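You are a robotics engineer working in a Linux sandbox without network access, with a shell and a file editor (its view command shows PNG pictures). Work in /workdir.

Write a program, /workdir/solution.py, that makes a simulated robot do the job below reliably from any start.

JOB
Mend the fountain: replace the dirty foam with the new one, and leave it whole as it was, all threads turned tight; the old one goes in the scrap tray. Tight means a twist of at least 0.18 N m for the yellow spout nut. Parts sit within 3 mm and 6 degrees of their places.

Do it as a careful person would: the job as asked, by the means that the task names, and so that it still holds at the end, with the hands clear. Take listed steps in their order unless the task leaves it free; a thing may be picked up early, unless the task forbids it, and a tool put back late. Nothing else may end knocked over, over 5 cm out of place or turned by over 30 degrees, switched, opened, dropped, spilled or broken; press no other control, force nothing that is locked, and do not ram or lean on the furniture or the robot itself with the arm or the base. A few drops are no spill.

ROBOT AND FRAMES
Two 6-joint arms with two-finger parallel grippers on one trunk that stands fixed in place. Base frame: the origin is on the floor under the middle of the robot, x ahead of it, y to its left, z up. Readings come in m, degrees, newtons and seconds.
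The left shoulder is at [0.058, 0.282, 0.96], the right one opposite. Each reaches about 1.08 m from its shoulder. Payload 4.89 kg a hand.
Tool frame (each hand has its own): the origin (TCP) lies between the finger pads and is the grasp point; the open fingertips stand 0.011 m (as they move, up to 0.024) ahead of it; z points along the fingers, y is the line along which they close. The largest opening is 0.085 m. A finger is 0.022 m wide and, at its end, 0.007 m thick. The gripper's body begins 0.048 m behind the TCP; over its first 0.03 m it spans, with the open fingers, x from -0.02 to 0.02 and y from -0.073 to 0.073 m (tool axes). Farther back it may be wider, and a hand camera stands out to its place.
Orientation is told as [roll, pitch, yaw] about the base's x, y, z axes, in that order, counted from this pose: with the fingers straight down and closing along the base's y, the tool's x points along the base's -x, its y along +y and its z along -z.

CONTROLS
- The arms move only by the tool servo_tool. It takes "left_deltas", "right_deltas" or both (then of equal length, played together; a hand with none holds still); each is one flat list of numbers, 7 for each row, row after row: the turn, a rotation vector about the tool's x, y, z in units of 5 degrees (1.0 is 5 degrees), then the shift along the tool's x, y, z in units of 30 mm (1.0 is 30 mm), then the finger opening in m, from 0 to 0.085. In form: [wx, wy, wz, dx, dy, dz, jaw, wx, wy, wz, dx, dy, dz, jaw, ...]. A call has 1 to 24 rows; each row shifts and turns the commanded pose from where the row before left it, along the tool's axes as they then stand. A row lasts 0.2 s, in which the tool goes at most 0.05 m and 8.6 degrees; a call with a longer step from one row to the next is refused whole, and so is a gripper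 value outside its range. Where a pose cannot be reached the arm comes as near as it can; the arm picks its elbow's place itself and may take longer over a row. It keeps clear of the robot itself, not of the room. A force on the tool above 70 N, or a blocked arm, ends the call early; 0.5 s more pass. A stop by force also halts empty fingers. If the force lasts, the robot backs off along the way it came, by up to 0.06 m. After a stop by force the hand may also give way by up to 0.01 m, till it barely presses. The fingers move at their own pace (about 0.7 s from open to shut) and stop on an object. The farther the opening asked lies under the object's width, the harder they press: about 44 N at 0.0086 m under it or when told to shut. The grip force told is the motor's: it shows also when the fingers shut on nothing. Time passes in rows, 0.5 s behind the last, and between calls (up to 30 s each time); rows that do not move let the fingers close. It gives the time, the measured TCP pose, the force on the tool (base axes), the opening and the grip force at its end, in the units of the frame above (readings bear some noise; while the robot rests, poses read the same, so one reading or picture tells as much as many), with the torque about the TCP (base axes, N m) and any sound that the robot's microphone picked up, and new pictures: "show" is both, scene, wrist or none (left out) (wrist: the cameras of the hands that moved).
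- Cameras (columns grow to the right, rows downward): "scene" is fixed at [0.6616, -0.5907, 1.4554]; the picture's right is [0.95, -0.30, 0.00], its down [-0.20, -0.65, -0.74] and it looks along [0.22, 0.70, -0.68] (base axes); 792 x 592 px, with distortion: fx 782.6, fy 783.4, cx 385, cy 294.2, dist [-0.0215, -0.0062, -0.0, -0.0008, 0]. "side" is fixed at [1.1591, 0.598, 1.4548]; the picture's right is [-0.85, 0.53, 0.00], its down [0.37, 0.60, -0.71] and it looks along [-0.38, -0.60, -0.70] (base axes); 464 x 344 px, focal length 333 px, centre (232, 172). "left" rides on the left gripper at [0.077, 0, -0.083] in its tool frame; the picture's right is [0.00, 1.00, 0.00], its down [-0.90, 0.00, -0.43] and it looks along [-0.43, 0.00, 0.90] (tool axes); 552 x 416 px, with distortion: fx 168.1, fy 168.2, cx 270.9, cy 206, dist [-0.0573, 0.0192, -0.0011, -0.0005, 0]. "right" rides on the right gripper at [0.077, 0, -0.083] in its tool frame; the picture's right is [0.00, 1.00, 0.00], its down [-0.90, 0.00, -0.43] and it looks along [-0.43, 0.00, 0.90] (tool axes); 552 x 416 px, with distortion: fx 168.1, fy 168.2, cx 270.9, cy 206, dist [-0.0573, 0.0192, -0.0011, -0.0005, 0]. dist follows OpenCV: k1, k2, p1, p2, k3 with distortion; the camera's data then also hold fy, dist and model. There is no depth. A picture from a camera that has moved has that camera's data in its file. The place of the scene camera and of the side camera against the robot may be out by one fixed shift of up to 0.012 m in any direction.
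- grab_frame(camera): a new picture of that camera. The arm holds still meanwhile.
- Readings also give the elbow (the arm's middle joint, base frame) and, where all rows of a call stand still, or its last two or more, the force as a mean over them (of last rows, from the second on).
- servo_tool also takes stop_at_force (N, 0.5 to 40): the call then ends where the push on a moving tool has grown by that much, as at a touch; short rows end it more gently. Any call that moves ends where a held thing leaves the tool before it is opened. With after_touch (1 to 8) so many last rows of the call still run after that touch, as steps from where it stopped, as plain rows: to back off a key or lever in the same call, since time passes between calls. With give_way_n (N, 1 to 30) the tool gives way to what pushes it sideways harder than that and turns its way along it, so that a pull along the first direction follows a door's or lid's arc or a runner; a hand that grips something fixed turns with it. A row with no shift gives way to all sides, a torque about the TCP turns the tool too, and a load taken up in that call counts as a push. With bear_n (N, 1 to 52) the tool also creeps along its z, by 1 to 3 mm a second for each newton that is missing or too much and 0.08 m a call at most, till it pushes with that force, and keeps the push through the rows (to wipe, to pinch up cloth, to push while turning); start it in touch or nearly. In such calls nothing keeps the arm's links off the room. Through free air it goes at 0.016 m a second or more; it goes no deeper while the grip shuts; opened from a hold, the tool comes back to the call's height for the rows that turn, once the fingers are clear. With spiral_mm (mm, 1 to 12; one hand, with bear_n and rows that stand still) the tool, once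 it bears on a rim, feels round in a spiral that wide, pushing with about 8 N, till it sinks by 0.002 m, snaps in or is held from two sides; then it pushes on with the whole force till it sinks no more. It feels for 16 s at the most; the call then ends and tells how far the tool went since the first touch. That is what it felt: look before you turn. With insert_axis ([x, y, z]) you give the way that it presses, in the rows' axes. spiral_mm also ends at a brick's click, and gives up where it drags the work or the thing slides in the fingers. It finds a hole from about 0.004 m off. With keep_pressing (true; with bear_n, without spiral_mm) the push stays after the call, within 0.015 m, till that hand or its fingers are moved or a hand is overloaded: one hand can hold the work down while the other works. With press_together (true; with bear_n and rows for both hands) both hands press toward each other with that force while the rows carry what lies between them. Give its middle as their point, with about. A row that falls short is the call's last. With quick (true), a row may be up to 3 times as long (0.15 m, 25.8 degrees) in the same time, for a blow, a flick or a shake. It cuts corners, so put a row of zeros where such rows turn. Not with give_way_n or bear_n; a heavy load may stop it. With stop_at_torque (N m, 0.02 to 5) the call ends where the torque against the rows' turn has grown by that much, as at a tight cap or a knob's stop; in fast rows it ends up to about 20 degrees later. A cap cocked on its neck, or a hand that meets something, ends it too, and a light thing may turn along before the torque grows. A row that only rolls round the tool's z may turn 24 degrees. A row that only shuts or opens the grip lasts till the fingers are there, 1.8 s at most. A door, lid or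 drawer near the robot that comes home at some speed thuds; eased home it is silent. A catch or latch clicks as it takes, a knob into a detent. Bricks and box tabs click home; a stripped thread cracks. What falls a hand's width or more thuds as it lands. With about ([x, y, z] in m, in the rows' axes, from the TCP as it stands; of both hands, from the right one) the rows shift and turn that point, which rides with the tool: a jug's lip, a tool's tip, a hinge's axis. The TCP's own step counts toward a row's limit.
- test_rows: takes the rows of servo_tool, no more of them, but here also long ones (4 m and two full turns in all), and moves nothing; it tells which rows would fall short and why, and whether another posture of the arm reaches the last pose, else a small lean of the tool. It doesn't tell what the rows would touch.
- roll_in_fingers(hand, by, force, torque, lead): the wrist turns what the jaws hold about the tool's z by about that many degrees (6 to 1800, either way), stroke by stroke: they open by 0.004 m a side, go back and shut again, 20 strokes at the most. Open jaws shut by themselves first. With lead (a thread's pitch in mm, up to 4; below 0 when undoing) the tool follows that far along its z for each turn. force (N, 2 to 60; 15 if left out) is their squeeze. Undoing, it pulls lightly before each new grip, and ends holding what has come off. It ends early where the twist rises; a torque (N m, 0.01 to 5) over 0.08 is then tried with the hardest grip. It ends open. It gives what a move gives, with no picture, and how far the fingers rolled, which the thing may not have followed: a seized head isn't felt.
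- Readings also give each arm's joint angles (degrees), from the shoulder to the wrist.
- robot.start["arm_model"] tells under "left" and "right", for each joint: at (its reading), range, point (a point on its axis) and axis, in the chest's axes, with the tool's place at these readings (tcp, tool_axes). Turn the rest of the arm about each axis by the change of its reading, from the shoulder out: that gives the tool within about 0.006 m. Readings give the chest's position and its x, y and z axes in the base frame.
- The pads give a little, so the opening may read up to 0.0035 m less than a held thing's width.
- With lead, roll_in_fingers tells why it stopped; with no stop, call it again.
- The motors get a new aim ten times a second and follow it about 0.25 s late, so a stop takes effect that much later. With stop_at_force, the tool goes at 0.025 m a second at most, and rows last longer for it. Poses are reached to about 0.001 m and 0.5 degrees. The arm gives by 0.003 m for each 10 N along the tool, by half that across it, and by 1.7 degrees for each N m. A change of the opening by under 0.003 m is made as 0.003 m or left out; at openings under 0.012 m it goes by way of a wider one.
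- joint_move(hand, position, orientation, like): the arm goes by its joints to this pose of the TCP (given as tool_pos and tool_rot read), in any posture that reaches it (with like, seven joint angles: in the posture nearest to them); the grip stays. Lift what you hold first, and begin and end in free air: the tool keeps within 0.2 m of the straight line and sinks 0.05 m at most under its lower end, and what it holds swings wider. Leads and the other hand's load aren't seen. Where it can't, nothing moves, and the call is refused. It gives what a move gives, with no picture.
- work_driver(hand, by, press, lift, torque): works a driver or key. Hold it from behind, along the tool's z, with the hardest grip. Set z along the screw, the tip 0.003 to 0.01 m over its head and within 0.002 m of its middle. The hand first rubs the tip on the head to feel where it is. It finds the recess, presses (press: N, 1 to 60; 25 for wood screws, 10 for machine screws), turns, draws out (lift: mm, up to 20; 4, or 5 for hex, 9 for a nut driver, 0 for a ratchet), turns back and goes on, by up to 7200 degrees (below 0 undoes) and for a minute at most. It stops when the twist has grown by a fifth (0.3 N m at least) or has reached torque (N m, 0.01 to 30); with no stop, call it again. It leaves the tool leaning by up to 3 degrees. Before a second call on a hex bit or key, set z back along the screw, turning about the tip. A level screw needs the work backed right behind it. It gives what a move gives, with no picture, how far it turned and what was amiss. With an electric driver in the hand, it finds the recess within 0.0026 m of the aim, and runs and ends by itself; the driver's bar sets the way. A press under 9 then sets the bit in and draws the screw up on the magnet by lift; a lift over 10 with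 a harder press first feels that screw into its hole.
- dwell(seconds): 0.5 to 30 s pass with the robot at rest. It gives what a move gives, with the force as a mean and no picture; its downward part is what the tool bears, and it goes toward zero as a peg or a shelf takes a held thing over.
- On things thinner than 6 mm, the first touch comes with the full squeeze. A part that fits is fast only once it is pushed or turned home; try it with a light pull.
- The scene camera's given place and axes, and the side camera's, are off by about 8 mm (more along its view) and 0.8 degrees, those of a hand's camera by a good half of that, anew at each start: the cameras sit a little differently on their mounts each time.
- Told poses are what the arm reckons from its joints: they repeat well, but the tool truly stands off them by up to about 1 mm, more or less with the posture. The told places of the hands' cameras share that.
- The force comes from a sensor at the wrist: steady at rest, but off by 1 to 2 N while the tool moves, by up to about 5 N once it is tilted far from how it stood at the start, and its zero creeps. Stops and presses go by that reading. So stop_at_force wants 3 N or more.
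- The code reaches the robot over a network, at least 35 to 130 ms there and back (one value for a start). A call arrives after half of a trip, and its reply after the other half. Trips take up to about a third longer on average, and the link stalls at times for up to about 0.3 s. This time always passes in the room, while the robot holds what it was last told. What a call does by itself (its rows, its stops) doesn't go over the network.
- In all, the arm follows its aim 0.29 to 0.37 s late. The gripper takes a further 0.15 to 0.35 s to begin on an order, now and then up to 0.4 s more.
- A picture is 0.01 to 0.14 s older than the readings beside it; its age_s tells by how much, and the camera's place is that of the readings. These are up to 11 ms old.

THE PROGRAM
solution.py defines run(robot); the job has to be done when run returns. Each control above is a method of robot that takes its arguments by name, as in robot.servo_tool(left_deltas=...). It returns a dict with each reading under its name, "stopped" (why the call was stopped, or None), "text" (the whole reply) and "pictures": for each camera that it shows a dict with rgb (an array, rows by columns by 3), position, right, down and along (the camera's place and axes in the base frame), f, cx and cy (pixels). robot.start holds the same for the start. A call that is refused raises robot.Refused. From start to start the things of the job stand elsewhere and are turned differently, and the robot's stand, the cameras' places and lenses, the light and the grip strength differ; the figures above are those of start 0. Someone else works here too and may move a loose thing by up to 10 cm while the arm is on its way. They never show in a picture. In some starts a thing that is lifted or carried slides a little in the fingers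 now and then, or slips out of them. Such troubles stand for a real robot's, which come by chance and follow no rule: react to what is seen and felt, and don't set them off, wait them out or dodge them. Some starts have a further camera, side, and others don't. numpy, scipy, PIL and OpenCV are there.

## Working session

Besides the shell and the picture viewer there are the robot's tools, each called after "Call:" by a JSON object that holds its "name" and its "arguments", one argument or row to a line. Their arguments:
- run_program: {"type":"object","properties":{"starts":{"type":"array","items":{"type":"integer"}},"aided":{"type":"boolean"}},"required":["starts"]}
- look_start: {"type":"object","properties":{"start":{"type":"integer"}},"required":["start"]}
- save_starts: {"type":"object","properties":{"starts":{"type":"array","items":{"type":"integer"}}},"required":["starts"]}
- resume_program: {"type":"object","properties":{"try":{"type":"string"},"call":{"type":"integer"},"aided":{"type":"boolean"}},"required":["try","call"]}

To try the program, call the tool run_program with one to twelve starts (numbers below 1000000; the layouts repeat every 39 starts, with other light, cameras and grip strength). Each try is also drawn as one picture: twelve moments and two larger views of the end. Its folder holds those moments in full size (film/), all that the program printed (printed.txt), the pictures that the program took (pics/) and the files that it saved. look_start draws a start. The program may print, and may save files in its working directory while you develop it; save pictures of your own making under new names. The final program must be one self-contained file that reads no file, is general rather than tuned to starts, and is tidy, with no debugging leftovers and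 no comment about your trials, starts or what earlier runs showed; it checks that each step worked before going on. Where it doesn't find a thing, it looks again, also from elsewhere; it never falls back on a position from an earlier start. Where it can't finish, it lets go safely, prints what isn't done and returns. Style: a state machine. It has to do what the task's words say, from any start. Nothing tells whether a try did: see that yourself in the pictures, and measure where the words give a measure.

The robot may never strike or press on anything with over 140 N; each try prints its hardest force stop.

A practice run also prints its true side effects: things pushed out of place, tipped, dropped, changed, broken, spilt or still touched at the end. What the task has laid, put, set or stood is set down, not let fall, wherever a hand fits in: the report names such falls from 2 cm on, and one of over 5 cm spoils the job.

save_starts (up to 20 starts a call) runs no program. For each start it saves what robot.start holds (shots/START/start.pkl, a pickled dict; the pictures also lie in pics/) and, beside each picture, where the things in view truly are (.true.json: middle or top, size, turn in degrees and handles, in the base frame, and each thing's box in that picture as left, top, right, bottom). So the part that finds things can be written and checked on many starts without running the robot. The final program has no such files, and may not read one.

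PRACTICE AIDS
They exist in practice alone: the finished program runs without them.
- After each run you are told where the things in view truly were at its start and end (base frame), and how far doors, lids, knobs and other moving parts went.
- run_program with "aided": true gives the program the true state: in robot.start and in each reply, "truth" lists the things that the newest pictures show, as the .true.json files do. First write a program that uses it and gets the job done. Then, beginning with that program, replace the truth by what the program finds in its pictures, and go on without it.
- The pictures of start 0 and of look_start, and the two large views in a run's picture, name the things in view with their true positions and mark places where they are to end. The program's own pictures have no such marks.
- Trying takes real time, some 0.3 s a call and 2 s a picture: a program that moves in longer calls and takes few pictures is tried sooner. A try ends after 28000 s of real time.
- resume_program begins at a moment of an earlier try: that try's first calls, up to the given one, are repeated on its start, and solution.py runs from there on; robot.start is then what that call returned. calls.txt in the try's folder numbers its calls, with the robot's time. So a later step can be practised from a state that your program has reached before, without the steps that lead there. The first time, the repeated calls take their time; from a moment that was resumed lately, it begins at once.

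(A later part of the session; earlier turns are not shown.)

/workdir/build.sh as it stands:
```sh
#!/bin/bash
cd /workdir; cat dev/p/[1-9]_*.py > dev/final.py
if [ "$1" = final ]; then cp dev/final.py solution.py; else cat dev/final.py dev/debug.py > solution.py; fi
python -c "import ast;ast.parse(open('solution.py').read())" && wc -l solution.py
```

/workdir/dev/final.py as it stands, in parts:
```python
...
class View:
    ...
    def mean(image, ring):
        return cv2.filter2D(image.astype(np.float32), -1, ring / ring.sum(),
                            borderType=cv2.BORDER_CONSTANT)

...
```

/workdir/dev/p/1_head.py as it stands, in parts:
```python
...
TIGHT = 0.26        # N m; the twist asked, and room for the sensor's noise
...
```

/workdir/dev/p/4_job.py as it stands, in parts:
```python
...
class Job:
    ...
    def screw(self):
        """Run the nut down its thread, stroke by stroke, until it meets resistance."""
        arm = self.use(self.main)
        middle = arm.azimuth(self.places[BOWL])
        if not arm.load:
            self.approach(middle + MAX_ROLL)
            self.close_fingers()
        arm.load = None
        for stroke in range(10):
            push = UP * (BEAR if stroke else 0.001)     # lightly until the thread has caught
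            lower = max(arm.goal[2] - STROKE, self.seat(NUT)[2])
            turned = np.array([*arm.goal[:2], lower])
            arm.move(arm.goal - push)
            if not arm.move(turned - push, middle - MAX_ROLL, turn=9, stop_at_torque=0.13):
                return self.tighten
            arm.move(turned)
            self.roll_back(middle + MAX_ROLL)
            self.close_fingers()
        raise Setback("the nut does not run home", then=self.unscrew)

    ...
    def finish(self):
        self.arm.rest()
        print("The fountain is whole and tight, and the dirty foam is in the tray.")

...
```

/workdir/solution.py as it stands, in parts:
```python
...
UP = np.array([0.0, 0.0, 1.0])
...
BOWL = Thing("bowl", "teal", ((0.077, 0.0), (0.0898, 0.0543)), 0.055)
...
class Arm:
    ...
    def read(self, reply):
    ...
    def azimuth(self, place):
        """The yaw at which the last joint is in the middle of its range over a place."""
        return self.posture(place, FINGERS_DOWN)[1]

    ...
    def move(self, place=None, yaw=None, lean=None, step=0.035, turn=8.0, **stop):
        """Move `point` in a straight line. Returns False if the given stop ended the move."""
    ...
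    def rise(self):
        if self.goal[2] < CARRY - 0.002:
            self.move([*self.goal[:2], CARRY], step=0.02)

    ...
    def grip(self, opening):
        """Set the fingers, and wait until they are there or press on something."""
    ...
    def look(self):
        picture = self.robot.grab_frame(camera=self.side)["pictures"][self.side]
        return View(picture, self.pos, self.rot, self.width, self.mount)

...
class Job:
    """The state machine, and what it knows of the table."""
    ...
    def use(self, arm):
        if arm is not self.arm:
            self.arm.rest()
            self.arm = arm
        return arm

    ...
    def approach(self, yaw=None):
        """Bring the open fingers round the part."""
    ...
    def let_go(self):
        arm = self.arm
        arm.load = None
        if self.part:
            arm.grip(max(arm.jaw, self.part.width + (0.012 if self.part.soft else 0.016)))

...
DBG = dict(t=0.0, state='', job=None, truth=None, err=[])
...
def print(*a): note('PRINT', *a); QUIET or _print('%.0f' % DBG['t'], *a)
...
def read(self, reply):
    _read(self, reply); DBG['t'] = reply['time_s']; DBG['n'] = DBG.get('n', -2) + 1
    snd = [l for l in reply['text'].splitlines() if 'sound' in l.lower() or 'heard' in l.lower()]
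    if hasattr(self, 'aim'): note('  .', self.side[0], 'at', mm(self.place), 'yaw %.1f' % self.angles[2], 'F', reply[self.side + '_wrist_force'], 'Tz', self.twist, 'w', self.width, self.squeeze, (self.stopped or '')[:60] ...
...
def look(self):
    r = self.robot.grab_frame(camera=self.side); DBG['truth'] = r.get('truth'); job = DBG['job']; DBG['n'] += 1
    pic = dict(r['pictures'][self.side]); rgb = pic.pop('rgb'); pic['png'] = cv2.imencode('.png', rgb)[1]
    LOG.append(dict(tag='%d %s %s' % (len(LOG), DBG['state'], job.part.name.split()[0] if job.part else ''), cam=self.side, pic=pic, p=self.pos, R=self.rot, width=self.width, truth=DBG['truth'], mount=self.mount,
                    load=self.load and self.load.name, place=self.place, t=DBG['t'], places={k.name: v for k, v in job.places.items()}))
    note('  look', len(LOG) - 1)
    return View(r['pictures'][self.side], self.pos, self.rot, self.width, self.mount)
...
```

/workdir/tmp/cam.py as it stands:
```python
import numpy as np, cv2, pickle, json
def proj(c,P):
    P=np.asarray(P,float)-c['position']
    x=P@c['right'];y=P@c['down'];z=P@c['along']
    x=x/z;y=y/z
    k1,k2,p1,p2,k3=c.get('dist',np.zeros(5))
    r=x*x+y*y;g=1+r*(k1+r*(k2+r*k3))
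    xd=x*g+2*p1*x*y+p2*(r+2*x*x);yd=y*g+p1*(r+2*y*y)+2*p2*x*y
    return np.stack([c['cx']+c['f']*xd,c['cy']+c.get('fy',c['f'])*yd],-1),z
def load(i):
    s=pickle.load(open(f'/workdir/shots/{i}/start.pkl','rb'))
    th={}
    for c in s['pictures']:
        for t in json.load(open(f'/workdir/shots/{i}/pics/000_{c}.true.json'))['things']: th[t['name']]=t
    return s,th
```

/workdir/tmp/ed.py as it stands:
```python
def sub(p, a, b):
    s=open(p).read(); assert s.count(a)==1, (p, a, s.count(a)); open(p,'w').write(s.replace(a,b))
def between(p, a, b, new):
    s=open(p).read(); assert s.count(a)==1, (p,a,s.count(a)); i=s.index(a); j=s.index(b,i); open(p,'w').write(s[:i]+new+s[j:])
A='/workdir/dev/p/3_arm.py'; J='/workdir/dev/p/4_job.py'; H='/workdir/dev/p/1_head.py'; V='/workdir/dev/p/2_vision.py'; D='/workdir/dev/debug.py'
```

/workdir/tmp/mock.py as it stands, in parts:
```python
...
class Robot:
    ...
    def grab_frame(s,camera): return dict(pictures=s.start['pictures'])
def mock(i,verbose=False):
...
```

```bash
cd /workdir && for s in 3116 3033; do sed -n '/STATE screw/,$p' runs/032_start$s/trace.txt | cut -c1-125 | grep -v 'w 0.04[56]' | tail -48; done
```

```text
 595.8 #331   . l at [816.0, 212.4, 858.5] yaw -167.3 F [-1.0, 0.8, 7.5] Tz 0.03 w 0.0295 29.3 
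 597.0 #332   . l at [816.0, 212.4, 858.5] yaw -167.4 F [0.5, 0.3, 0.0] Tz 0.02 w 0.0295 29.3 
 603.5 #335   . l at [815.8, 212.6, 858.1] yaw 156.7 F [-0.3, 0.5, -0.1] Tz -0.01 w 0.0295 28.5 
 604.6 #336   . l at [815.8, 212.6, 858.1] yaw 156.7 F [-1.8, 0.4, 7.4] Tz -0.01 w 0.0295 28.5 
 610.5 #337   . l at [815.8, 212.4, 857.5] yaw -56.5 F [0.3, 0.2, 0.9] Tz -0.11 w 0.0295 28.5 stopped in row 24 (left hand): 
 610.5 #337 STATE tighten spout nut left
 618.5 #343   . l at [815.8, 212.4, 857.4] yaw -20.2 F [0.2, -0.1, 0.4] Tz -0.01 w 0.0295 34.9 
 619.6 #344   . l at [815.8, 212.4, 857.4] yaw -20.2 F [-1.2, 0.2, 7.7] Tz 0.0 w 0.0295 35.8 
 620.7 #345   . l at [815.8, 212.4, 857.4] yaw -22.1 F [-1.6, -0.1, 7.4] Tz 0.06 w 0.0295 35.4 
 621.8 #346   . l at [815.7, 212.3, 857.4] yaw -24.0 F [-2.2, -0.1, 7.8] Tz 0.11 w 0.0295 34.9 
 622.9 #347   . l at [815.7, 212.4, 857.4] yaw -25.8 F [-1.5, 0.3, 7.5] Tz 0.11 w 0.0295 35.3 
 624.0 #348   . l at [815.7, 212.4, 857.4] yaw -27.7 F [-2.1, 0.1, 8.3] Tz 0.12 w 0.0295 35.5 
 625.2 #349   . l at [815.7, 212.4, 857.4] yaw -30.1 F [-1.3, 0.3, 7.2] Tz 0.16 w 0.0293 35.3 
 626.4 #350   . l at [815.7, 212.5, 857.4] yaw -31.8 F [-2.1, -0.3, 7.9] Tz 0.17 w 0.0295 35.9 
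 627.5 #351   . l at [815.7, 212.4, 857.4] yaw -33.9 F [-2.4, -0.3, 8.0] Tz 0.17 w 0.0295 35.3 
 628.6 #352   . l at [815.7, 212.4, 857.4] yaw -35.5 F [-1.6, -0.6, 7.6] Tz 0.18 w 0.0295 35.8 
 629.7 #353   . l at [815.7, 212.5, 857.3] yaw -37.6 F [-1.3, 0.3, 8.1] Tz 0.23 w 0.0295 35.7 
 630.8 #354   . l at [815.7, 212.4, 857.3] yaw -39.6 F [-1.1, -0.5, 7.5] Tz 0.29 w 0.0295 35.4 
 631.9 #355   . l at [815.7, 212.5, 857.3] yaw -41.7 F [-1.0, -0.3, 6.7] Tz 0.3 w 0.0295 35.9 
 633.0 #356   . l at [815.7, 212.4, 857.3] yaw -42.0 F [-0.6, 0.8, 0.9] Tz 0.21 w 0.0295 35.1 
 634.3 #358   look 56
 634.3 #358   measure spout nut moved [0.1, 0.1, 0.4] match 0.93
 637.2 #360   . l at [816.1, 212.3, 893.8] yaw -25.5 F [-0.1, 0.0, -0.4] Tz -0.02 w 0.0528 0.2 
 638.6 #361   . l at [815.7, 212.3, 893.9] yaw -25.4 F [0.1, -0.2, 0.1] Tz -0.02 w 0.0528 0.0 
 638.6 #362   look 57
 638.6 #362   locate bowl [816.0, 212.6, 740.4] err [0.0, 0.6, 0.4] tilt 0
 638.6 #362   locate spout nut [815.8, 212.6, 857.4] err [-0.2, 0.6, 0.4] tilt 0
 639.8 #363   . l at [815.8, 212.3, 893.8] yaw -25.4 F [0.2, -0.1, 0.3] Tz -0.01 w 0.0528 0.1 
 642.1 #364   . l at [815.5, 213.3, 857.4] yaw -25.4 F [0.3, -0.2, 0.3] Tz -0.01 w 0.0524 0.1 
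 643.2 #365   . l at [815.5, 213.3, 857.6] yaw -25.4 F [0.2, -0.3, 0.5] Tz 0.0 w 0.0528 0.0 
 644.2 #366   . l at [815.5, 213.3, 857.6] yaw -25.4 F [0.2, -0.3, 0.5] Tz -0.02 w 0.0528 0.1 
 645.3 #367   . l at [815.5, 213.3, 857.6] yaw -25.4 F [0.2, -0.2, 0.4] Tz -0.01 w 0.0528 0.1 
 646.8 #368   . l at [815.3, 212.7, 857.8] yaw -25.4 F [-1.4, -1.8, 0.6] Tz 0.02 w 0.0308 32.7 
 647.9 #369   . l at [815.3, 212.7, 857.7] yaw -25.4 F [-5.3, -0.7, 7.6] Tz -0.03 w 0.0308 33.1 
 649.0 #370   . l at [815.5, 212.6, 857.5] yaw -23.9 F [-4.6, -1.6, 7.9] Tz -0.24 w 0.0308 33.1 
 650.1 #371   . l at [815.7, 212.5, 857.3] yaw -21.6 F [-1.7, -1.2, 7.7] Tz -0.23 w 0.0308 33.3 
 651.2 #372   . l at [815.8, 212.5, 857.1] yaw -19.8 F [-1.2, -0.7, 7.1] Tz -0.19 w 0.0308 32.5 
 652.4 #373   . l at [816.1, 212.2, 857.1] yaw -17.7 F [-0.2, -3.4, 7.2] Tz -0.11 w 0.0308 33.0 
 653.5 #374   . l at [816.2, 212.2, 857.0] yaw -15.7 F [-1.6, -1.0, 8.2] Tz -0.14 w 0.0308 32.3 
 654.6 #375   . l at [816.2, 212.2, 856.8] yaw -13.7 F [0.0, -2.5, 6.3] Tz -0.05 w 0.0304 32.0 
 655.7 #376   . l at [816.0, 212.2, 856.7] yaw -11.5 F [-1.9, -1.2, 5.5] Tz -0.03 w 0.0304 31.4 
 656.8 #377   . l at [816.2, 212.2, 856.6] yaw -9.5 F [-0.7, -0.8, 5.1] Tz -0.05 w 0.03 30.7 
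 657.9 #378   . l at [816.4, 212.3, 856.4] yaw -7.3 F [-0.2, -1.1, 5.4] Tz -0.03 w 0.03 30.2 
 659.0 #379   . l at [816.2, 212.3, 856.4] yaw -5.7 F [-1.6, -1.4, 6.5] Tz -0.22 w 0.0295 29.2 
 659.0 #379 PRINT BREAKAWAY [0.23, 0.22, 0.18, 0.1, 0.13, 0.04, 0.02, 0.04, 0.02, 0.21]
 660.2 #380   . l at [816.2, 212.3, 856.4] yaw -5.4 F [0.4, -1.9, 0.2] Tz -0.12 w 0.0295 29.1 
 661.5 #381 STATE finish spout nut left
 666.5 #383 PRINT The fountain is whole and tight, and the dirty foam is in the tray.
 622.1 #341   . l at [890.9, 182.6, 859.0] yaw 155.2 F [-0.7, -1.2, 0.1] Tz -0.02 w 0.0296 37.5 
 623.3 #342   . l at [890.9, 182.6, 859.0] yaw 155.2 F [-2.4, -0.9, 7.3] Tz -0.05 w 0.0296 37.4 
 630.1 #343   . l at [891.8, 181.5, 858.4] yaw -60.6 F [0.0, -3.2, 6.8] Tz 0.03 w 0.0296 37.5 
 633.3 #344   . l at [890.7, 181.9, 857.5] yaw -168.8 F [-1.6, -2.9, 6.7] Tz 0.0 w 0.0296 37.8 
 634.5 #345   . l at [890.7, 182.0, 857.5] yaw -168.9 F [-0.7, -3.9, 0.2] Tz -0.05 w 0.0296 37.4 
 641.5 #348   . l at [890.9, 182.5, 857.4] yaw 155.1 F [-0.4, -1.2, 0.5] Tz 0.0 w 0.0296 30.4 
 642.7 #349   . l at [890.9, 182.5, 857.4] yaw 155.1 F [-1.3, -1.3, 7.7] Tz 0.01 w 0.0296 30.6 
 648.6 #350   . l at [892.0, 181.4, 856.9] yaw -60.5 F [1.6, -3.8, 6.4] Tz 0.14 w 0.0296 30.6 
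 649.8 #351   . l at [891.8, 181.4, 856.9] yaw -70.9 F [-0.8, -1.5, 0.8] Tz -0.25 w 0.0296 30.6 stopped in row 3 (left hand):
 649.8 #351 STATE tighten spout nut left
 658.7 #357   . l at [891.7, 182.2, 856.7] yaw 1.7 F [-0.3, 1.2, 0.0] Tz -0.05 w 0.0296 37.4 
 659.9 #358   . l at [891.7, 182.2, 856.7] yaw 1.7 F [-0.5, 1.7, 6.5] Tz -0.09 w 0.0296 37.5 
 661.1 #359   . l at [891.6, 182.2, 856.7] yaw 0.1 F [-0.8, 3.7, 6.8] Tz 0.21 w 0.0296 37.0 
 662.3 #360   . l at [891.6, 182.2, 856.7] yaw -1.7 F [-1.2, 1.8, 6.4] Tz 0.25 w 0.0296 37.6 
 663.5 #361   . l at [891.7, 182.2, 856.6] yaw -3.8 F [-1.8, 1.6, 6.6] Tz 0.21 w 0.0296 37.2 
 664.7 #362   . l at [891.7, 182.2, 856.6] yaw -5.4 F [-2.0, 3.3, 6.8] Tz 0.2 w 0.0296 37.7 
 665.9 #363   . l at [891.7, 182.1, 856.5] yaw -7.5 F [-2.4, 1.6, 7.9] Tz 0.26 w 0.0296 37.4 
 667.1 #364   . l at [891.8, 182.1, 856.4] yaw -9.5 F [-2.7, -0.5, 6.5] Tz 0.27 w 0.0296 37.7 
 668.3 #365   . l at [891.7, 182.1, 856.4] yaw -9.8 F [-0.9, -2.1, 0.5] Tz 0.16 w 0.0296 37.7 
 669.7 #367   look 60
 669.7 #367   measure spout nut moved [0.2, 0.0, -0.1] match 0.83
 672.8 #369   . l at [892.3, 180.7, 893.5] yaw -26.4 F [-0.1, -1.1, 0.4] Tz -0.01 w 0.0524 0.1 
 674.2 #370   . l at [891.7, 181.8, 893.6] yaw -26.9 F [-0.8, -1.3, -0.2] Tz -0.01 w 0.0524 0.1 
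 674.2 #371   look 61
 674.2 #371   locate bowl [891.9, 182.5, 739.5] err [-0.1, 1.5, -0.5] tilt 0
 674.2 #371   locate spout nut [891.9, 182.0, 856.5] err [-0.1, 1.0, -0.5] tilt 0
 675.6 #372   . l at [891.7, 181.8, 893.6] yaw -26.9 F [-0.6, -1.0, -0.2] Tz -0.01 w 0.0524 0.0 
 677.0 #373   . l at [891.8, 183.0, 894.7] yaw -27.4 F [0.0, -0.7, -0.7] Tz -0.01 w 0.0528 0.1 
 679.4 #374   . l at [891.7, 183.0, 857.2] yaw -27.4 F [-0.5, -1.2, -0.2] Tz -0.01 w 0.0524 0.1 
 680.5 #375   . l at [891.7, 183.0, 857.4] yaw -27.4 F [-0.5, -0.9, 0.2] Tz 0.0 w 0.0524 0.2 
 681.6 #376   . l at [891.7, 183.0, 857.4] yaw -27.4 F [-0.6, -1.0, -0.3] Tz -0.01 w 0.0524 0.0 
 682.8 #377   . l at [891.7, 183.0, 857.4] yaw -27.4 F [-0.5, -0.9, -0.2] Tz 0.0 w 0.0524 0.0 
 684.1 #378   . l at [891.4, 182.2, 857.7] yaw -27.4 F [-2.2, -3.8, -0.2] Tz -0.04 w 0.0308 35.0 
 685.3 #379   . l at [891.3, 182.3, 857.7] yaw -27.4 F [-3.3, -2.9, 7.0] Tz 0.02 w 0.0308 34.7 
 686.5 #380   . l at [891.5, 182.3, 857.5] yaw -25.9 F [-2.6, -3.8, 7.1] Tz -0.27 w 0.0308 35.2 
 687.7 #381   . l at [891.4, 182.2, 857.4] yaw -23.8 F [-2.9, -3.3, 6.7] Tz -0.29 w 0.0308 34.8 
 688.9 #382   . l at [891.4, 182.2, 857.3] yaw -21.9 F [-3.3, -3.0, 7.2] Tz -0.26 w 0.0308 34.5 
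 690.1 #383   . l at [891.4, 182.2, 857.0] yaw -19.6 F [-3.8, -4.3, 7.2] Tz -0.23 w 0.0308 33.7 
 691.3 #384   . l at [891.2, 182.2, 856.8] yaw -17.4 F [-3.1, -3.9, 7.4] Tz -0.18 w 0.0304 33.9 
 692.5 #385   . l at [891.3, 182.1, 856.7] yaw -15.6 F [-3.1, -3.8, 6.7] Tz -0.13 w 0.0304 32.6 
 693.7 #386   . l at [891.5, 182.2, 856.6] yaw -13.4 F [-2.7, -4.0, 6.2] Tz -0.08 w 0.0304 32.2 
 694.9 #387   . l at [891.6, 182.1, 856.3] yaw -11.4 F [-2.2, -3.1, 6.1] Tz -0.02 w 0.03 32.1 
 696.1 #388   . l at [891.5, 182.1, 856.2] yaw -9.7 F [-2.0, -2.6, 4.3] Tz -0.21 w 0.0296 30.8 
 697.3 #389   . l at [891.6, 182.1, 856.2] yaw -8.1 F [-2.2, -3.1, 5.2] Tz -0.32 w 0.0296 30.3 
 697.3 #389 PRINT BREAKAWAY [0.27, 0.29, 0.26, 0.23, 0.18, 0.13, 0.08, 0.02, 0.21, 0.32]
 698.5 #390   . l at [891.8, 182.2, 856.2] yaw -7.7 F [-0.4, -5.5, -0.2] Tz -0.1 w 0.0296 30.6 
 699.9 #391 STATE finish spout nut left
 705.5 #393 PRINT The fountain is whole and tight, and the dirty foam is in the tray.
```

```bash
cd /workdir && for s in 4042 4049; do sed -n '/STATE tighten/,$p' runs/032_start$s/trace.txt | cut -c1-125 | grep -v 'w 0.0[45]' ; done
```

```text
 602.0 #340 STATE tighten spout nut left
 610.1 #346   . l at [908.9, 164.8, 857.4] yaw 1.9 F [-0.2, 0.0, -0.7] Tz 0.02 w 0.0295 41.0 
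 611.2 #347   . l at [908.9, 164.8, 857.4] yaw 1.9 F [0.0, -0.7, 5.6] Tz 0.03 w 0.0295 40.4 
 612.3 #348   . l at [908.9, 164.8, 857.4] yaw 0.3 F [-0.9, -0.7, 6.4] Tz 0.19 w 0.0295 40.4 
 613.4 #349   . l at [908.9, 164.8, 857.4] yaw -1.8 F [-0.1, 0.3, 6.0] Tz 0.24 w 0.0295 40.6 
 614.4 #350   . l at [908.9, 164.8, 857.4] yaw -3.8 F [0.2, 0.2, 5.6] Tz 0.3 w 0.0295 40.4 
 615.5 #351   . l at [908.9, 164.8, 857.4] yaw -5.5 F [0.2, -1.8, 5.2] Tz 0.34 w 0.0295 40.6 
 616.6 #352   . l at [908.9, 164.8, 857.3] yaw -5.9 F [0.3, -3.1, -0.9] Tz 0.2 w 0.0295 40.2 
 617.9 #354   look 58
 617.9 #354   measure spout nut moved [-0.0, -0.1, 0.6] match 0.88
 622.0 #358   look 59
 622.0 #358   locate bowl [908.2, 164.8, 739.9] err [-0.8, -0.2, -0.1] tilt 0
 622.0 #358   locate spout nut [908.3, 165.2, 856.9] err [-0.7, 0.2, -0.1] tilt 0
 631.5 #365   . l at [908.6, 164.9, 857.0] yaw -27.9 F [0.8, 0.6, -0.5] Tz -0.05 w 0.0307 37.0 
 632.5 #366   . l at [908.6, 165.0, 857.0] yaw -28.0 F [0.0, 1.9, 6.7] Tz 0.03 w 0.0307 37.4 
 633.6 #367   . l at [908.6, 165.0, 856.9] yaw -26.4 F [0.8, 1.6, 5.8] Tz -0.29 w 0.0307 37.5 
 634.7 #368   . l at [908.6, 165.0, 856.9] yaw -24.6 F [0.6, 0.7, 6.2] Tz -0.25 w 0.0307 37.3 
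 635.8 #369   . l at [908.7, 164.9, 856.9] yaw -22.3 F [0.4, 0.2, 6.2] Tz -0.2 w 0.0307 38.0 
 636.8 #370   . l at [908.6, 164.9, 856.9] yaw -20.6 F [0.8, 1.1, 6.1] Tz -0.15 w 0.0307 37.3 
 637.9 #371   . l at [908.6, 164.9, 856.9] yaw -18.2 F [0.4, 0.9, 6.4] Tz -0.13 w 0.0307 37.3 
 639.0 #372   . l at [908.6, 164.9, 856.9] yaw -16.2 F [0.9, 0.7, 6.1] Tz -0.12 w 0.0307 37.7 
 640.1 #373   . l at [908.6, 164.9, 856.9] yaw -14.3 F [0.4, -0.2, 5.6] Tz -0.09 w 0.0307 37.1 
 641.1 #374   . l at [908.6, 164.8, 857.0] yaw -12.5 F [0.4, -0.2, 5.9] Tz -0.07 w 0.0307 37.1 
 642.2 #375   . l at [908.6, 164.8, 857.0] yaw -10.3 F [0.4, 0.7, 5.6] Tz -0.08 w 0.0307 37.0 
 643.3 #376   . l at [908.6, 164.9, 857.0] yaw -8.2 F [0.2, 0.7, 6.6] Tz -0.09 w 0.0307 37.6 
 643.3 #376 PRINT BREAKAWAY [0.29, 0.25, 0.2, 0.15, 0.13, 0.12, 0.09, 0.07, 0.08, 0.09]
 644.4 #377   . l at [908.6, 164.9, 857.0] yaw -8.1 F [0.6, 0.3, -0.3] Tz -0.04 w 0.0307 37.5 
 645.6 #378 STATE finish spout nut left
 651.2 #380 PRINT The fountain is whole and tight, and the dirty foam is in the tray.
 602.4 #338 STATE tighten spout nut left
 610.1 #344   . l at [793.1, 166.4, 857.7] yaw -9.4 F [-0.1, 1.8, 0.6] Tz -0.02 w 0.0297 26.2 
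 611.2 #345   . l at [793.1, 166.5, 857.7] yaw -9.4 F [-1.8, 1.2, 7.7] Tz -0.01 w 0.0297 26.3 
 612.5 #346   . l at [793.1, 166.5, 857.6] yaw -10.7 F [-1.6, 1.4, 7.9] Tz 0.15 w 0.0297 27.0 
 613.6 #347   . l at [793.2, 166.5, 857.6] yaw -12.8 F [-1.6, 1.4, 7.1] Tz 0.16 w 0.0297 26.2 
 614.7 #348   . l at [793.2, 166.5, 857.6] yaw -14.9 F [-1.8, 2.3, 7.4] Tz 0.25 w 0.0297 26.3 
 615.8 #349   . l at [793.2, 166.5, 857.6] yaw -16.9 F [-2.1, 1.6, 7.3] Tz 0.22 w 0.0297 26.3 
 616.9 #350   . l at [793.3, 166.4, 857.6] yaw -18.5 F [-1.9, 1.5, 7.3] Tz 0.24 w 0.0297 26.5 
 618.0 #351   . l at [793.3, 166.4, 857.6] yaw -20.7 F [-2.4, 1.0, 7.3] Tz 0.24 w 0.0297 26.4 
 619.0 #352   . l at [793.4, 166.4, 857.5] yaw -22.6 F [-2.2, 1.7, 7.1] Tz 0.23 w 0.0297 26.4 
 620.1 #353   . l at [793.2, 166.2, 857.6] yaw -24.6 F [-1.5, 2.4, 7.0] Tz 0.32 w 0.0297 26.0 
 621.2 #354   . l at [793.2, 166.3, 857.6] yaw -24.9 F [-1.4, -0.6, 1.1] Tz 0.2 w 0.0297 26.6 
 622.5 #356   look 58
 622.5 #356   measure spout nut moved [-0.0, -0.1, 0.1] match 0.99
 627.0 #360   look 59
 627.0 #360   locate bowl [793.6, 166.5, 740.1] err [0.6, 0.5, 0.1] tilt 0
 627.0 #360   locate spout nut [793.4, 166.4, 857.1] err [0.4, 0.4, 0.1] tilt 0
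 636.6 #367   . l at [793.3, 166.4, 856.9] yaw -28.8 F [-1.7, -0.1, 1.4] Tz 0.03 w 0.03 27.3 
 637.7 #368   . l at [793.3, 166.4, 856.9] yaw -28.7 F [-2.4, 1.0, 8.4] Tz 0.1 w 0.03 27.5 
 638.8 #369   . l at [793.6, 166.3, 856.8] yaw -27.2 F [-2.0, 1.0, 8.1] Tz 0.02 w 0.03 26.7 
 639.9 #370   . l at [793.9, 166.1, 856.8] yaw -25.5 F [-1.4, 1.2, 7.5] Tz -0.22 w 0.0297 25.9 
 641.0 #371   . l at [794.0, 166.0, 856.7] yaw -23.5 F [0.9, 1.4, 7.4] Tz -0.32 w 0.0297 26.2 
 642.1 #372   . l at [794.0, 166.1, 856.7] yaw -21.6 F [1.1, 2.0, 6.6] Tz -0.32 w 0.0297 32.3 
 643.2 #373   . l at [793.9, 166.1, 856.6] yaw -19.3 F [0.8, 0.9, 7.9] Tz -0.23 w 0.0297 32.5 
 644.3 #374   . l at [794.0, 166.1, 856.6] yaw -17.5 F [0.2, 0.5, 7.1] Tz -0.18 w 0.0297 32.4 
 645.4 #375   . l at [794.0, 166.2, 856.6] yaw -15.5 F [0.8, 1.7, 7.0] Tz -0.16 w 0.0297 32.0 
 646.5 #376   . l at [794.0, 166.2, 856.6] yaw -13.3 F [0.0, 0.7, 7.2] Tz -0.12 w 0.0297 32.4 
 647.6 #377   . l at [794.0, 166.2, 856.6] yaw -11.5 F [0.7, 1.2, 7.1] Tz -0.13 w 0.0297 32.7 
 648.8 #378   . l at [794.0, 166.2, 856.6] yaw -9.4 F [1.3, 1.0, 7.2] Tz -0.14 w 0.0297 32.7 
 648.8 #378 PRINT BREAKAWAY [-0.0, 0.24, 0.34, 0.34, 0.25, 0.2, 0.18, 0.14, 0.15, 0.16]
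 649.9 #379   . l at [794.0, 166.2, 856.6] yaw -9.2 F [2.6, 1.2, 0.5] Tz -0.09 w 0.0297 32.7 
 651.2 #380 STATE finish spout nut left
 656.4 #382 PRINT The fountain is whole and tight, and the dirty foam is in the tray.
```

```bash
cd /workdir && cat > dev/exp7.py <<'E'

def rel(arm):
    arm.look(); n = [t for t in DBG['truth'] or [] if 'nut' in t['name']]; b = [t for t in DBG['truth'] or [] if 'bowl' in t['name']]
    return (n and n[0]['yaw'], b and b[0]['yaw'])
def unscrew(self):
    arm = self.use(self.main); middle = arm.azimuth(self.places[BOWL])
    self.approach(middle + 18); print('before', rel(arm)); slack = arm.twist; arm.grip(0.0); T = []
    arm.move(arm.goal - 0.009 * UP)
    for k in range(36):
        arm.move(yaw=arm.yaw - 2); T.append(round(float(arm.twist - slack), 2))
        if T[-1] > 0.7: break
    print('TIGHTEN', T, arm.force, arm.width); arm.move(arm.goal + 0.009 * UP); self.let_go(); print('end', rel(arm)); arm.rise()
Job.unscrew = unscrew
E
./build.sh && cat dev/exp7.py >> solution.py
```

```text
1423 solution.py
```

Call:
{"name": "run_program", "arguments": {
  "starts": [3116,4042],
  "aided": true
}}

```text
start 3116: the program ran to its end; ended at 89 s after 63 calls; force stops 0; side effects: none; picture: runs/033_start3116/film.png
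truly, at the start (base frame, m): dog fountain bowl middle [0.816, 0.212, 0.806], turned -27.0 degrees; new foam middle [0.905, -0.003, 0.754], turned 90.0 degrees; white strainer cage middle [0.816, 0.212, 0.787], turned -27.0 degrees; cream drinking dish middle [0.816, 0.212, 0.842], turned -27.0 degrees; yellow spout nut middle [0.816, 0.212, 0.872], turned -27.0 degrees; dirty foam middle [0.816, 0.212, 0.784], turned -27.0 degrees; scrap tray top [0.915, -0.16, 0.744], turned -90.0 degrees
truly, at the end (base frame, m): dog fountain bowl middle [0.815, 0.212, 0.806], turned -28.0 degrees; new foam middle [0.905, -0.003, 0.754], turned 90.0 degrees; white strainer cage middle [0.815, 0.212, 0.787], turned -28.0 degrees; black carbon cartridge middle [0.815, 0.212, 0.816], turned -28.0 degrees; cream drinking dish middle [0.815, 0.212, 0.842], turned -28.0 degrees; yellow spout nut middle [0.815, 0.212, 0.872], turned -73.0 degrees; dirty foam middle [0.815, 0.212, 0.784], turned -28.0 degrees; scrap tray top [0.915, -0.16, 0.744], turned -90.0 degrees; leaflet middle [1.171, 0.06, 0.873], turned -96.0 degrees; scrap tray middle [0.915, -0.16, 0.75], turned -90.0 degrees
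42 before (-27.0, -27.0)
85 TIGHTEN [0.1, 0.16, 0.19, 0.23, 0.23, 0.3, 0.33, 0.4, 0.39, 0.46, 0.48, 0.54, 0.55, 0.62, 0.48, 0.39, 0.37, 0.33, 0.35, 0.29, 0.26, 0.14, 0.11, 0.07, 0.11, 0.14, 0.14, 0.15, 0.12, 0.15, 0.14, 0.12, 0.11, 0.12, 0.07, 0.12] [-0.3 -2.2  9.4] 0.0308
87 end (-73.0, -28.0)

start 4042: the program ran to its end; ended at 70 s after 46 calls; force stops 0; side effects: none; picture: runs/033_start4042/film.png
truly, at the start (base frame, m): dog fountain bowl middle [0.909, 0.166, 0.806], turned -139.0 degrees; new foam middle [0.849, -0.076, 0.754], turned -79.0 degrees; white strainer cage middle [0.909, 0.166, 0.787], turned -139.0 degrees; black carbon cartridge middle [0.909, 0.166, 0.816], turned -139.0 degrees; cream drinking dish middle [0.909, 0.166, 0.842], turned -139.0 degrees; yellow spout nut middle [0.909, 0.166, 0.872], turned -139.0 degrees; dirty foam middle [0.909, 0.166, 0.784], turned -139.0 degrees; scrap tray top [0.965, -0.11, 0.744], turned -90.0 degrees
truly, at the end (base frame, m): dog fountain bowl middle [0.909, 0.165, 0.806], turned -140.0 degrees; new foam middle [0.849, -0.076, 0.754], turned -79.0 degrees; white strainer cage middle [0.909, 0.166, 0.787], turned -140.0 degrees; black carbon cartridge middle [0.909, 0.165, 0.816], turned -140.0 degrees; cream drinking dish middle [0.909, 0.165, 0.842], turned -140.0 degrees; yellow spout nut middle [0.909, 0.165, 0.872], turned -164.0 degrees; dirty foam middle [0.909, 0.166, 0.784], turned -140.0 degrees; scrap tray top [0.965, -0.11, 0.744], turned -90.0 degrees; leaflet middle [1.19, 0.254, 0.873], turned -90.0 degrees; scrap tray middle [0.965, -0.11, 0.75], turned -90.0 degrees
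44 before (-139.0, -139.0)
66 TIGHTEN [0.04, 0.2, 0.23, 0.2, 0.14, 0.25, 0.28, 0.35, 0.39, 0.39, 0.47, 0.51, 0.5, 0.65, 0.69, 0.68, 0.73] [-3.1  0.6 14.5] 0.0301
68 end (-164.0, -140.0)
```

```bash
cd /workdir && tail -45 runs/033_start3116/trace.txt | cut -c1-200; cat runs/033_start3116/printed.txt | cut -c1-100; grep -il 'crack' runs/*/trace.txt runs/*/calls.txt runs/*/printed.txt 2>/dev/null | head
```

```text
  42.1 #21 PRINT before (-27.0, -27.0)
  43.8 #22   . l at [815.7, 212.2, 857.7] yaw 12.4 F [2.0, -3.1, 0.7] Tz -0.04 w 0.03 35.9 
  44.9 #23   . l at [815.7, 212.2, 857.6] yaw 12.2 F [-2.1, -2.0, 17.5] Tz -0.14 w 0.03 36.3 
  46.0 #24   . l at [815.9, 212.2, 857.3] yaw 10.8 F [-1.7, -1.4, 16.8] Tz 0.11 w 0.0295 35.8 
  47.1 #25   . l at [815.9, 212.2, 857.2] yaw 8.6 F [-1.6, -1.4, 16.8] Tz 0.17 w 0.0295 35.8 
  48.2 #26   . l at [815.8, 212.2, 857.4] yaw 6.9 F [-2.2, -1.5, 16.9] Tz 0.2 w 0.0295 35.9 
  49.3 #27   . l at [815.9, 212.2, 857.3] yaw 5.2 F [-2.1, -2.2, 16.2] Tz 0.24 w 0.0295 35.8 
  50.4 #28   . l at [815.9, 212.2, 857.3] yaw 3.1 F [-2.5, -1.9, 17.6] Tz 0.24 w 0.0295 35.5 
  51.5 #29   . l at [816.0, 212.2, 857.2] yaw 1.1 F [-1.4, -1.5, 15.9] Tz 0.31 w 0.0295 36.0 
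  52.6 #30   . l at [815.9, 212.2, 857.1] yaw -1.0 F [-1.5, -1.6, 16.0] Tz 0.34 w 0.0295 35.9 
  53.8 #31   . l at [816.1, 212.2, 857.0] yaw -2.9 F [-1.3, -1.9, 15.8] Tz 0.41 w 0.0295 36.0 
  54.9 #32   . l at [816.0, 212.2, 856.9] yaw -4.8 F [-1.8, -2.3, 15.3] Tz 0.4 w 0.0295 35.6 
  56.0 #33   . l at [816.1, 212.1, 856.9] yaw -6.6 F [-0.9, -1.2, 14.8] Tz 0.47 w 0.0295 36.4 
  57.1 #34   . l at [815.9, 212.4, 856.8] yaw -8.6 F [-1.1, -2.3, 15.4] Tz 0.49 w 0.0295 36.1 
  58.2 #35   . l at [816.0, 212.4, 856.7] yaw -10.6 F [-1.1, -2.3, 14.8] Tz 0.55 w 0.0295 36.1 
  59.3 #36   . l at [816.0, 212.4, 856.7] yaw -12.4 F [-1.5, -2.4, 14.4] Tz 0.56 w 0.03 36.1 
  60.4 #37   . l at [815.9, 212.5, 856.6] yaw -14.3 F [-2.3, -2.0, 15.3] Tz 0.63 w 0.03 35.9 
  61.5 #38   . l at [816.3, 212.1, 856.2] yaw -16.6 F [-1.1, -2.3, 14.2] Tz 0.49 w 0.03 35.3 
  62.6 #39   . l at [816.3, 212.1, 855.8] yaw -18.7 F [-1.3, -2.2, 14.4] Tz 0.4 w 0.0304 36.1 
  63.7 #40   . l at [816.3, 212.0, 855.5] yaw -20.8 F [-0.8, -2.3, 12.3] Tz 0.38 w 0.0304 35.6 
  64.8 #41   . l at [816.3, 212.0, 855.1] yaw -22.9 F [-1.1, -1.5, 12.5] Tz 0.34 w 0.0308 36.1 
  65.9 #42   . l at [816.3, 211.9, 854.4] yaw -24.8 F [-0.3, -2.5, 11.1] Tz 0.36 w 0.0308 36.0 
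  67.0 #43   . l at [816.3, 212.0, 854.1] yaw -26.9 F [0.2, -2.2, 10.7] Tz 0.3 w 0.0308 35.5 
  68.1 #44   . l at [816.4, 212.0, 853.8] yaw -28.9 F [-1.1, -2.5, 11.4] Tz 0.27 w 0.0308 35.9 
  69.2 #45   . l at [816.3, 212.1, 853.5] yaw -31.0 F [-0.7, -2.5, 9.4] Tz 0.15 w 0.0308 36.2 
  70.3 #46   . l at [816.1, 212.0, 853.5] yaw -33.4 F [0.6, -1.8, 8.2] Tz 0.12 w 0.0308 35.2 
  71.4 #47   . l at [816.1, 212.0, 853.5] yaw -35.3 F [0.0, -2.5, 9.1] Tz 0.08 w 0.0308 35.9 
  72.5 #48   . l at [816.0, 211.9, 853.5] yaw -37.3 F [0.0, -2.3, 8.7] Tz 0.12 w 0.0308 35.2 
  73.7 #49   . l at [816.1, 212.0, 853.5] yaw -39.2 F [-0.9, -2.5, 9.3] Tz 0.15 w 0.0308 36.3 
  74.8 #50   . l at [816.1, 212.0, 853.5] yaw -41.0 F [-0.2, -2.2, 8.4] Tz 0.15 w 0.0308 35.9 
  75.9 #51   . l at [816.0, 212.0, 853.5] yaw -42.9 F [0.7, -2.0, 9.0] Tz 0.16 w 0.0308 35.6 
  77.0 #52   . l at [816.0, 211.9, 853.6] yaw -45.3 F [-0.4, -2.3, 9.5] Tz 0.13 w 0.0308 35.7 
  78.1 #53   . l at [816.0, 212.0, 853.6] yaw -47.2 F [-0.1, -1.9, 9.0] Tz 0.16 w 0.0308 35.9 
  79.2 #54   . l at [816.0, 211.9, 853.6] yaw -49.0 F [-0.3, -1.8, 9.1] Tz 0.15 w 0.0308 35.7 
  80.3 #55   . l at [815.9, 212.0, 853.6] yaw -51.3 F [0.7, -2.1, 8.8] Tz 0.13 w 0.0308 35.6 
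  81.4 #56   . l at [815.9, 212.0, 853.5] yaw -53.1 F [-0.1, -2.1, 9.0] Tz 0.12 w 0.0308 35.9 
  82.5 #57   . l at [815.9, 211.9, 853.5] yaw -55.2 F [-0.9, -2.0, 8.9] Tz 0.13 w 0.0308 36.1 
  83.6 #58   . l at [815.9, 212.0, 853.5] yaw -57.0 F [-0.2, -1.8, 9.5] Tz 0.08 w 0.0308 35.8 
  84.7 #59   . l at [815.8, 212.1, 853.4] yaw -59.1 F [-0.3, -2.2, 9.4] Tz 0.13 w 0.0308 35.9 
  84.7 #59 PRINT TIGHTEN [0.1, 0.16, 0.19, 0.23, 0.23, 0.3, 0.33, 0.4, 0.39, 0.46, 0.48, 0.54, 0.55, 0.62, 0.48, 0.39, 0.37, 0.33, 0.35, 0.29, 0.26, 0.14, 0.11, 0.07, 0.11, 0.14, 0.14, 0.15, 0.12, 0.1
  85.8 #60   . l at [815.4, 212.0, 853.4] yaw -59.5 F [2.2, -2.9, -1.6] Tz -0.05 w 0.0308 35.7 
  87.1 #61   . l at [815.0, 213.1, 857.2] yaw -59.5 F [-0.1, 0.1, -0.1] Tz -0.03 w 0.0456 0.0 
  87.1 #62   look 8
  87.1 #62 PRINT end (-73.0, -28.0)
  88.6 #63   . l at [815.6, 213.2, 894.6] yaw -59.5 F [-0.7, 0.0, -0.2] Tz -0.01 w 0.0456 0.0 
42 before (-27.0, -27.0)
85 TIGHTEN [0.1, 0.16, 0.19, 0.23, 0.23, 0.3, 0.33, 0.4, 0.39, 0.46, 0.48, 0.54, 0.55, 0.62, 0.48, 0
87 end (-73.0, -28.0)
```

```bash
cd /workdir && cat > tmp/e3.py <<'E'
from ed import *
sub(J, "turn=9, stop_at_torque=0.13", "turn=5, stop_at_torque=0.13")
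E
cd tmp && python e3.py && cd .. && grep -n "TIGHT\b" dev/p/1_head.py && sed -n '/def screw/,/def finish/p' dev/p/4_job.py && ./build.sh && (cd tmp && timeout 500 python mock.py 2>&1 | tail -5); cd /workdir; ./build.sh final; python -m pyflakes solution.py 2>&1 | head; awk 'length>100' solution.py
```

```text
29:TIGHT = 0.26        # N m; the twist asked, and room for the sensor's noise
    def screw(self):
        """Run the nut down its thread, stroke by stroke, until it meets resistance."""
        arm = self.use(self.main)
        middle = arm.azimuth(self.places[BOWL])
        if not arm.load:
            self.approach(middle + MAX_ROLL)
            self.close_fingers()
        arm.load = None
        for stroke in range(10):
            push = UP * (BEAR if stroke else 0.001)     # lightly until the thread has caught
            lower = max(arm.goal[2] - STROKE, self.seat(NUT)[2])
            turned = np.array([*arm.goal[:2], lower])
            arm.move(arm.goal - push)
            if not arm.move(turned - push, middle - MAX_ROLL, turn=5, stop_at_torque=0.13):
                return self.tighten
            arm.move(turned)
            self.roll_back(middle + MAX_ROLL)
            self.close_fingers()
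        raise Setback("the nut does not run home", then=self.unscrew)

    def tighten(self):
        """Turn the nut on in small steps, feeling its twist, and see that it is right down."""
        arm = self.arm
        middle = arm.azimuth(self.places[BOWL])
        self.roll_back(arm.yaw + FLAT * round((middle - arm.yaw) / FLAT))
        slack = np.mean([arm.pause().twist for _ in range(3)])
        self.close_fingers()
        arm.move(arm.goal - BEAR * UP)
        twists = [0.0] * 3
        while len(twists) < 40 and np.mean(twists[-3:]) < TIGHT:
            arm.move(yaw=arm.yaw - 2)
            twists.append(arm.twist - slack)
        arm.move(arm.goal + BEAR * UP)
        self.let_go()
        place, match = measure(arm.look(), NUT, self.seat(NUT), (1e-4, 1e-4, 0.01))
        arm.rise()
        if np.mean(twists[-3:]) < TIGHT:
            raise Setback("the nut is not tight yet", then=self.screw)
        if match < 0.5 or place[2] > self.seat(NUT)[2] + 0.002:
            raise Setback("the nut has jammed on its thread", then=self.unscrew)
        self.tight = True
        return self.decide

    def finish(self):
1423 solution.py
                   ~~~~~~~^^
  File "<string>", line 720, in run
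  File "<string>", line 921, in tighten
  File "<string>", line 650, in pause
AttributeError: 'Robot' object has no attribute 'dwell'
1346 solution.py
python3.13: No module named pyflakes
```

```bash
cd /workdir && cat > tmp/e4.py <<'E'
from ed import *
sub(J, '''        twists = [0.0] * 3
        while len(twists) < 40 and np.mean(twists[-3:]) < TIGHT:
            arm.move(yaw=arm.yaw - 2)
            twists.append(arm.twist - slack)
''', '''        twist, readings = 0.0, [0.0, 0.0]
        while twist < TIGHT and len(readings) < 40:
            arm.move(yaw=arm.yaw - 2)
            readings.append(arm.twist - slack)
            twist = np.mean(readings[-3:])
''')
sub(J, '''        if np.mean(twists[-3:]) < TIGHT:
''', '''        if twist < TIGHT:
''')
sub(J, '''        self.tight = True
        return self.decide
''', '''        print(f"The spout nut is turned tight to {twist:.2f} N m.")
        self.tight = True
        return self.decide
''')
sub(J, 'print("The fountain is whole and tight, and the dirty foam is in the tray.")', 'print("The fountain is whole, and the dirty foam is in the tray.")')
E
cd tmp && python e4.py && cat mock.py
```

```text
from L import *
import L as M
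from cam import load
class Refused(Exception): pass
class Robot:
    Refused=Refused
    def __init__(s,i):
        s.start,s.T=load(i); s.r={k:v for k,v in s.start.items() if k!='pictures'}; s.t=0; s.turns=0; s.maxD=0; s.maxroll=0; s.calls=0
        s.P={n:[np.array(s.r[n+'_tool_pos']),Rotation.from_euler('xyz',s.r[n+'_tool_rot'],degrees=True).as_matrix()@FINGERS_DOWN] for n in('left','right')}
    def servo_tool(s,left_deltas=None,right_deltas=None,**kw):
        n='left' if left_deltas else 'right'; rows=np.array(left_deltas or right_deltas).reshape(-1,7); assert len(rows)<=24; p,R=s.P[n]; job=s.job; arm=[a for a in job.arms if a.side==n][0]; stop=None; s.calls+=1; s.t+=.6
        tw=0
        for w in rows:
            a=np.linalg.norm(w[:3])*5; assert a<=(24 if w[0]==w[1]==0 else 8.6) and np.linalg.norm(w[3:6])*.03<=.05 and 0<=w[6]<=.085,w
            p=p+R@w[3:6]*.03; R=R@Rotation.from_rotvec(np.radians(w[:3]*5)).as_matrix(); s.t+=.2
            s.maxD=max(s.maxD,arm.posture(p,R)[0])
            if job.part is NUT and w[6]<.03 and NUT in job.stack: s.turns-=w[2]*5/360
            if job.part is NUT and w[6]<.03 and s.turns<0: tw=-s.turns*360*.013
            if 'stop_at_torque' in kw and tw>.13: stop='torque'; break
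        if 'stop_at_force' in kw and job.part is NUT and NUT in job.stack and w[6]<.03 and s.turns<6.2 and w[5]<0: stop='force'
        s.P[n]=[p,R]; r=s.r; r[n+'_tool_pos']=p.tolist(); r[n+'_tool_rot']=Rotation.from_matrix(R@FINGERS_DOWN).as_euler('xyz',degrees=True).tolist()
        part=job.part; r[n+'_width']=max(w[6],part.width) if part and not part.soft else w[6]; r[n+'_finger_force']=2. if part and w[6]<part.width else 0
        r[n+'_ft_torque']=[0,0,-tw]; r['stopped']=stop; return dict(r)
    def grab_frame(s,camera): return dict(pictures=s.start['pictures'])
def mock(i,verbose=False):
    rb=Robot(i); T=rb.T; out=[]
    def loc(views,th,around,span):
        if span>.2:
            t=T[{BOWL:'dog fountain bowl',NEW_FOAM:'new foam',TRAY:'scrap tray'}[th]]; return np.array([*t.get('top',t.get('centre'))[:2],.74])
        return np.array(around)
    M.locate=loc; M.measure=lambda v,th,p,*a,**k:(np.array(p),1.); M.fit_fountain=lambda v,p,m,sp:(p,m,1.)
    class Map:
        def __init__(s,v,places):
            G=TABLE_GRID; s.room=np.minimum(np.minimum(G[...,0]-.62,1.03-G[...,0]),np.minimum(G[...,1]+.45,.7-G[...,1])); s.walls=G[(G[...,0]>1.03)][::3]
        spots=TableMap.spots
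    M.TableMap=Map
    class V:
        def without(s,p): return s
        def set_mount(s,m): return s
    Arm.look=lambda s:V()
    job=rb.job=Job(rb); sd=job.set_down
    def set_down(spot): out.append('%s:%s(%.2f %.2f)'%(job.arm.side[0],job.part.name[:4],*spot[:2])); sd(spot)
    job.set_down=set_down; M.print=lambda *a: out.append(' '.join(a)[:40])
    t=time.time(); job.run(); print(i,'t%.0f'%rb.t,rb.calls,'D%.3f'%rb.maxD,'cpu%.1f'%(time.time()-t),*out)
if __name__=='__main__':
    for i in map(int,sys.argv[1:]) if sys.argv[1:] else range(39): mock(i)
```

```bash
cd /workdir && python - <<'E'
p='tmp/mock.py'; s=open(p).read()
s=s.replace("r[n+'_ft_torque']=[0,0,-tw]","r[n+'_ft_torque']=[0,0,tw]")
s=s.replace("    def grab_frame(","    def dwell(s,seconds): return dict(s.r,stopped=None)\n    def grab_frame(")
open(p,'w').write(s)
E
./build.sh && (cd tmp && timeout 550 python mock.py 2>&1 | awk '{print $1,$2,$3,$4, ($0 ~ /The fountain is whole/ ? "OK":"BAD " $0)}' | tr '\n' ';'); ./build.sh final; awk 'length>100' solution.py; rm -rf dev/p_v4; cp -r dev/p dev/p_v4; tail -3 solution.py
```

```text
1425 solution.py
0 t606 329 D0.748 OK;1 t570 314 D0.756 OK;2 t604 329 D0.761 OK;3 t612 323 D0.791 OK;4 t606 329 D0.793 OK;5 t571 315 D0.791 OK;6 t605 330 D0.753 OK;7 t605 329 D0.807 OK;8 t604 329 D0.750 OK;9 t606 329 D0.807 OK;10 t604 329 D0.746 OK;11 t572 315 D0.799 OK;12 t606 329 D0.752 OK;13 t570 314 D0.748 OK;14 t606 330 D0.763 OK;15 t604 329 D0.753 OK;16 t607 329 D0.743 OK;17 t570 314 D0.768 OK;18 t570 314 D0.766 OK;19 t605 329 D0.782 OK;20 t604 329 D0.763 OK;21 t604 329 D0.784 OK;22 t605 329 D0.756 OK;23 t604 329 D0.759 OK;24 t605 329 D0.761 OK;25 t605 329 D0.802 OK;26 t605 329 D0.790 OK;27 t605 329 D0.756 OK;28 t606 330 D0.763 OK;29 t569 314 D0.763 OK;30 t570 315 D0.782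 OK;31 t604 329 D0.750 OK;32 t604 329 D0.748 OK;33 t606 329 D0.793 OK;34 t604 329 D0.757 OK;35 t603 329 D0.750 OK;36 t608 330 D0.795 OK;37 t603 329 D0.762 OK;38 t568 314 D0.792 OK;1348 solution.py

def run(robot):
    Job(robot).run()
```

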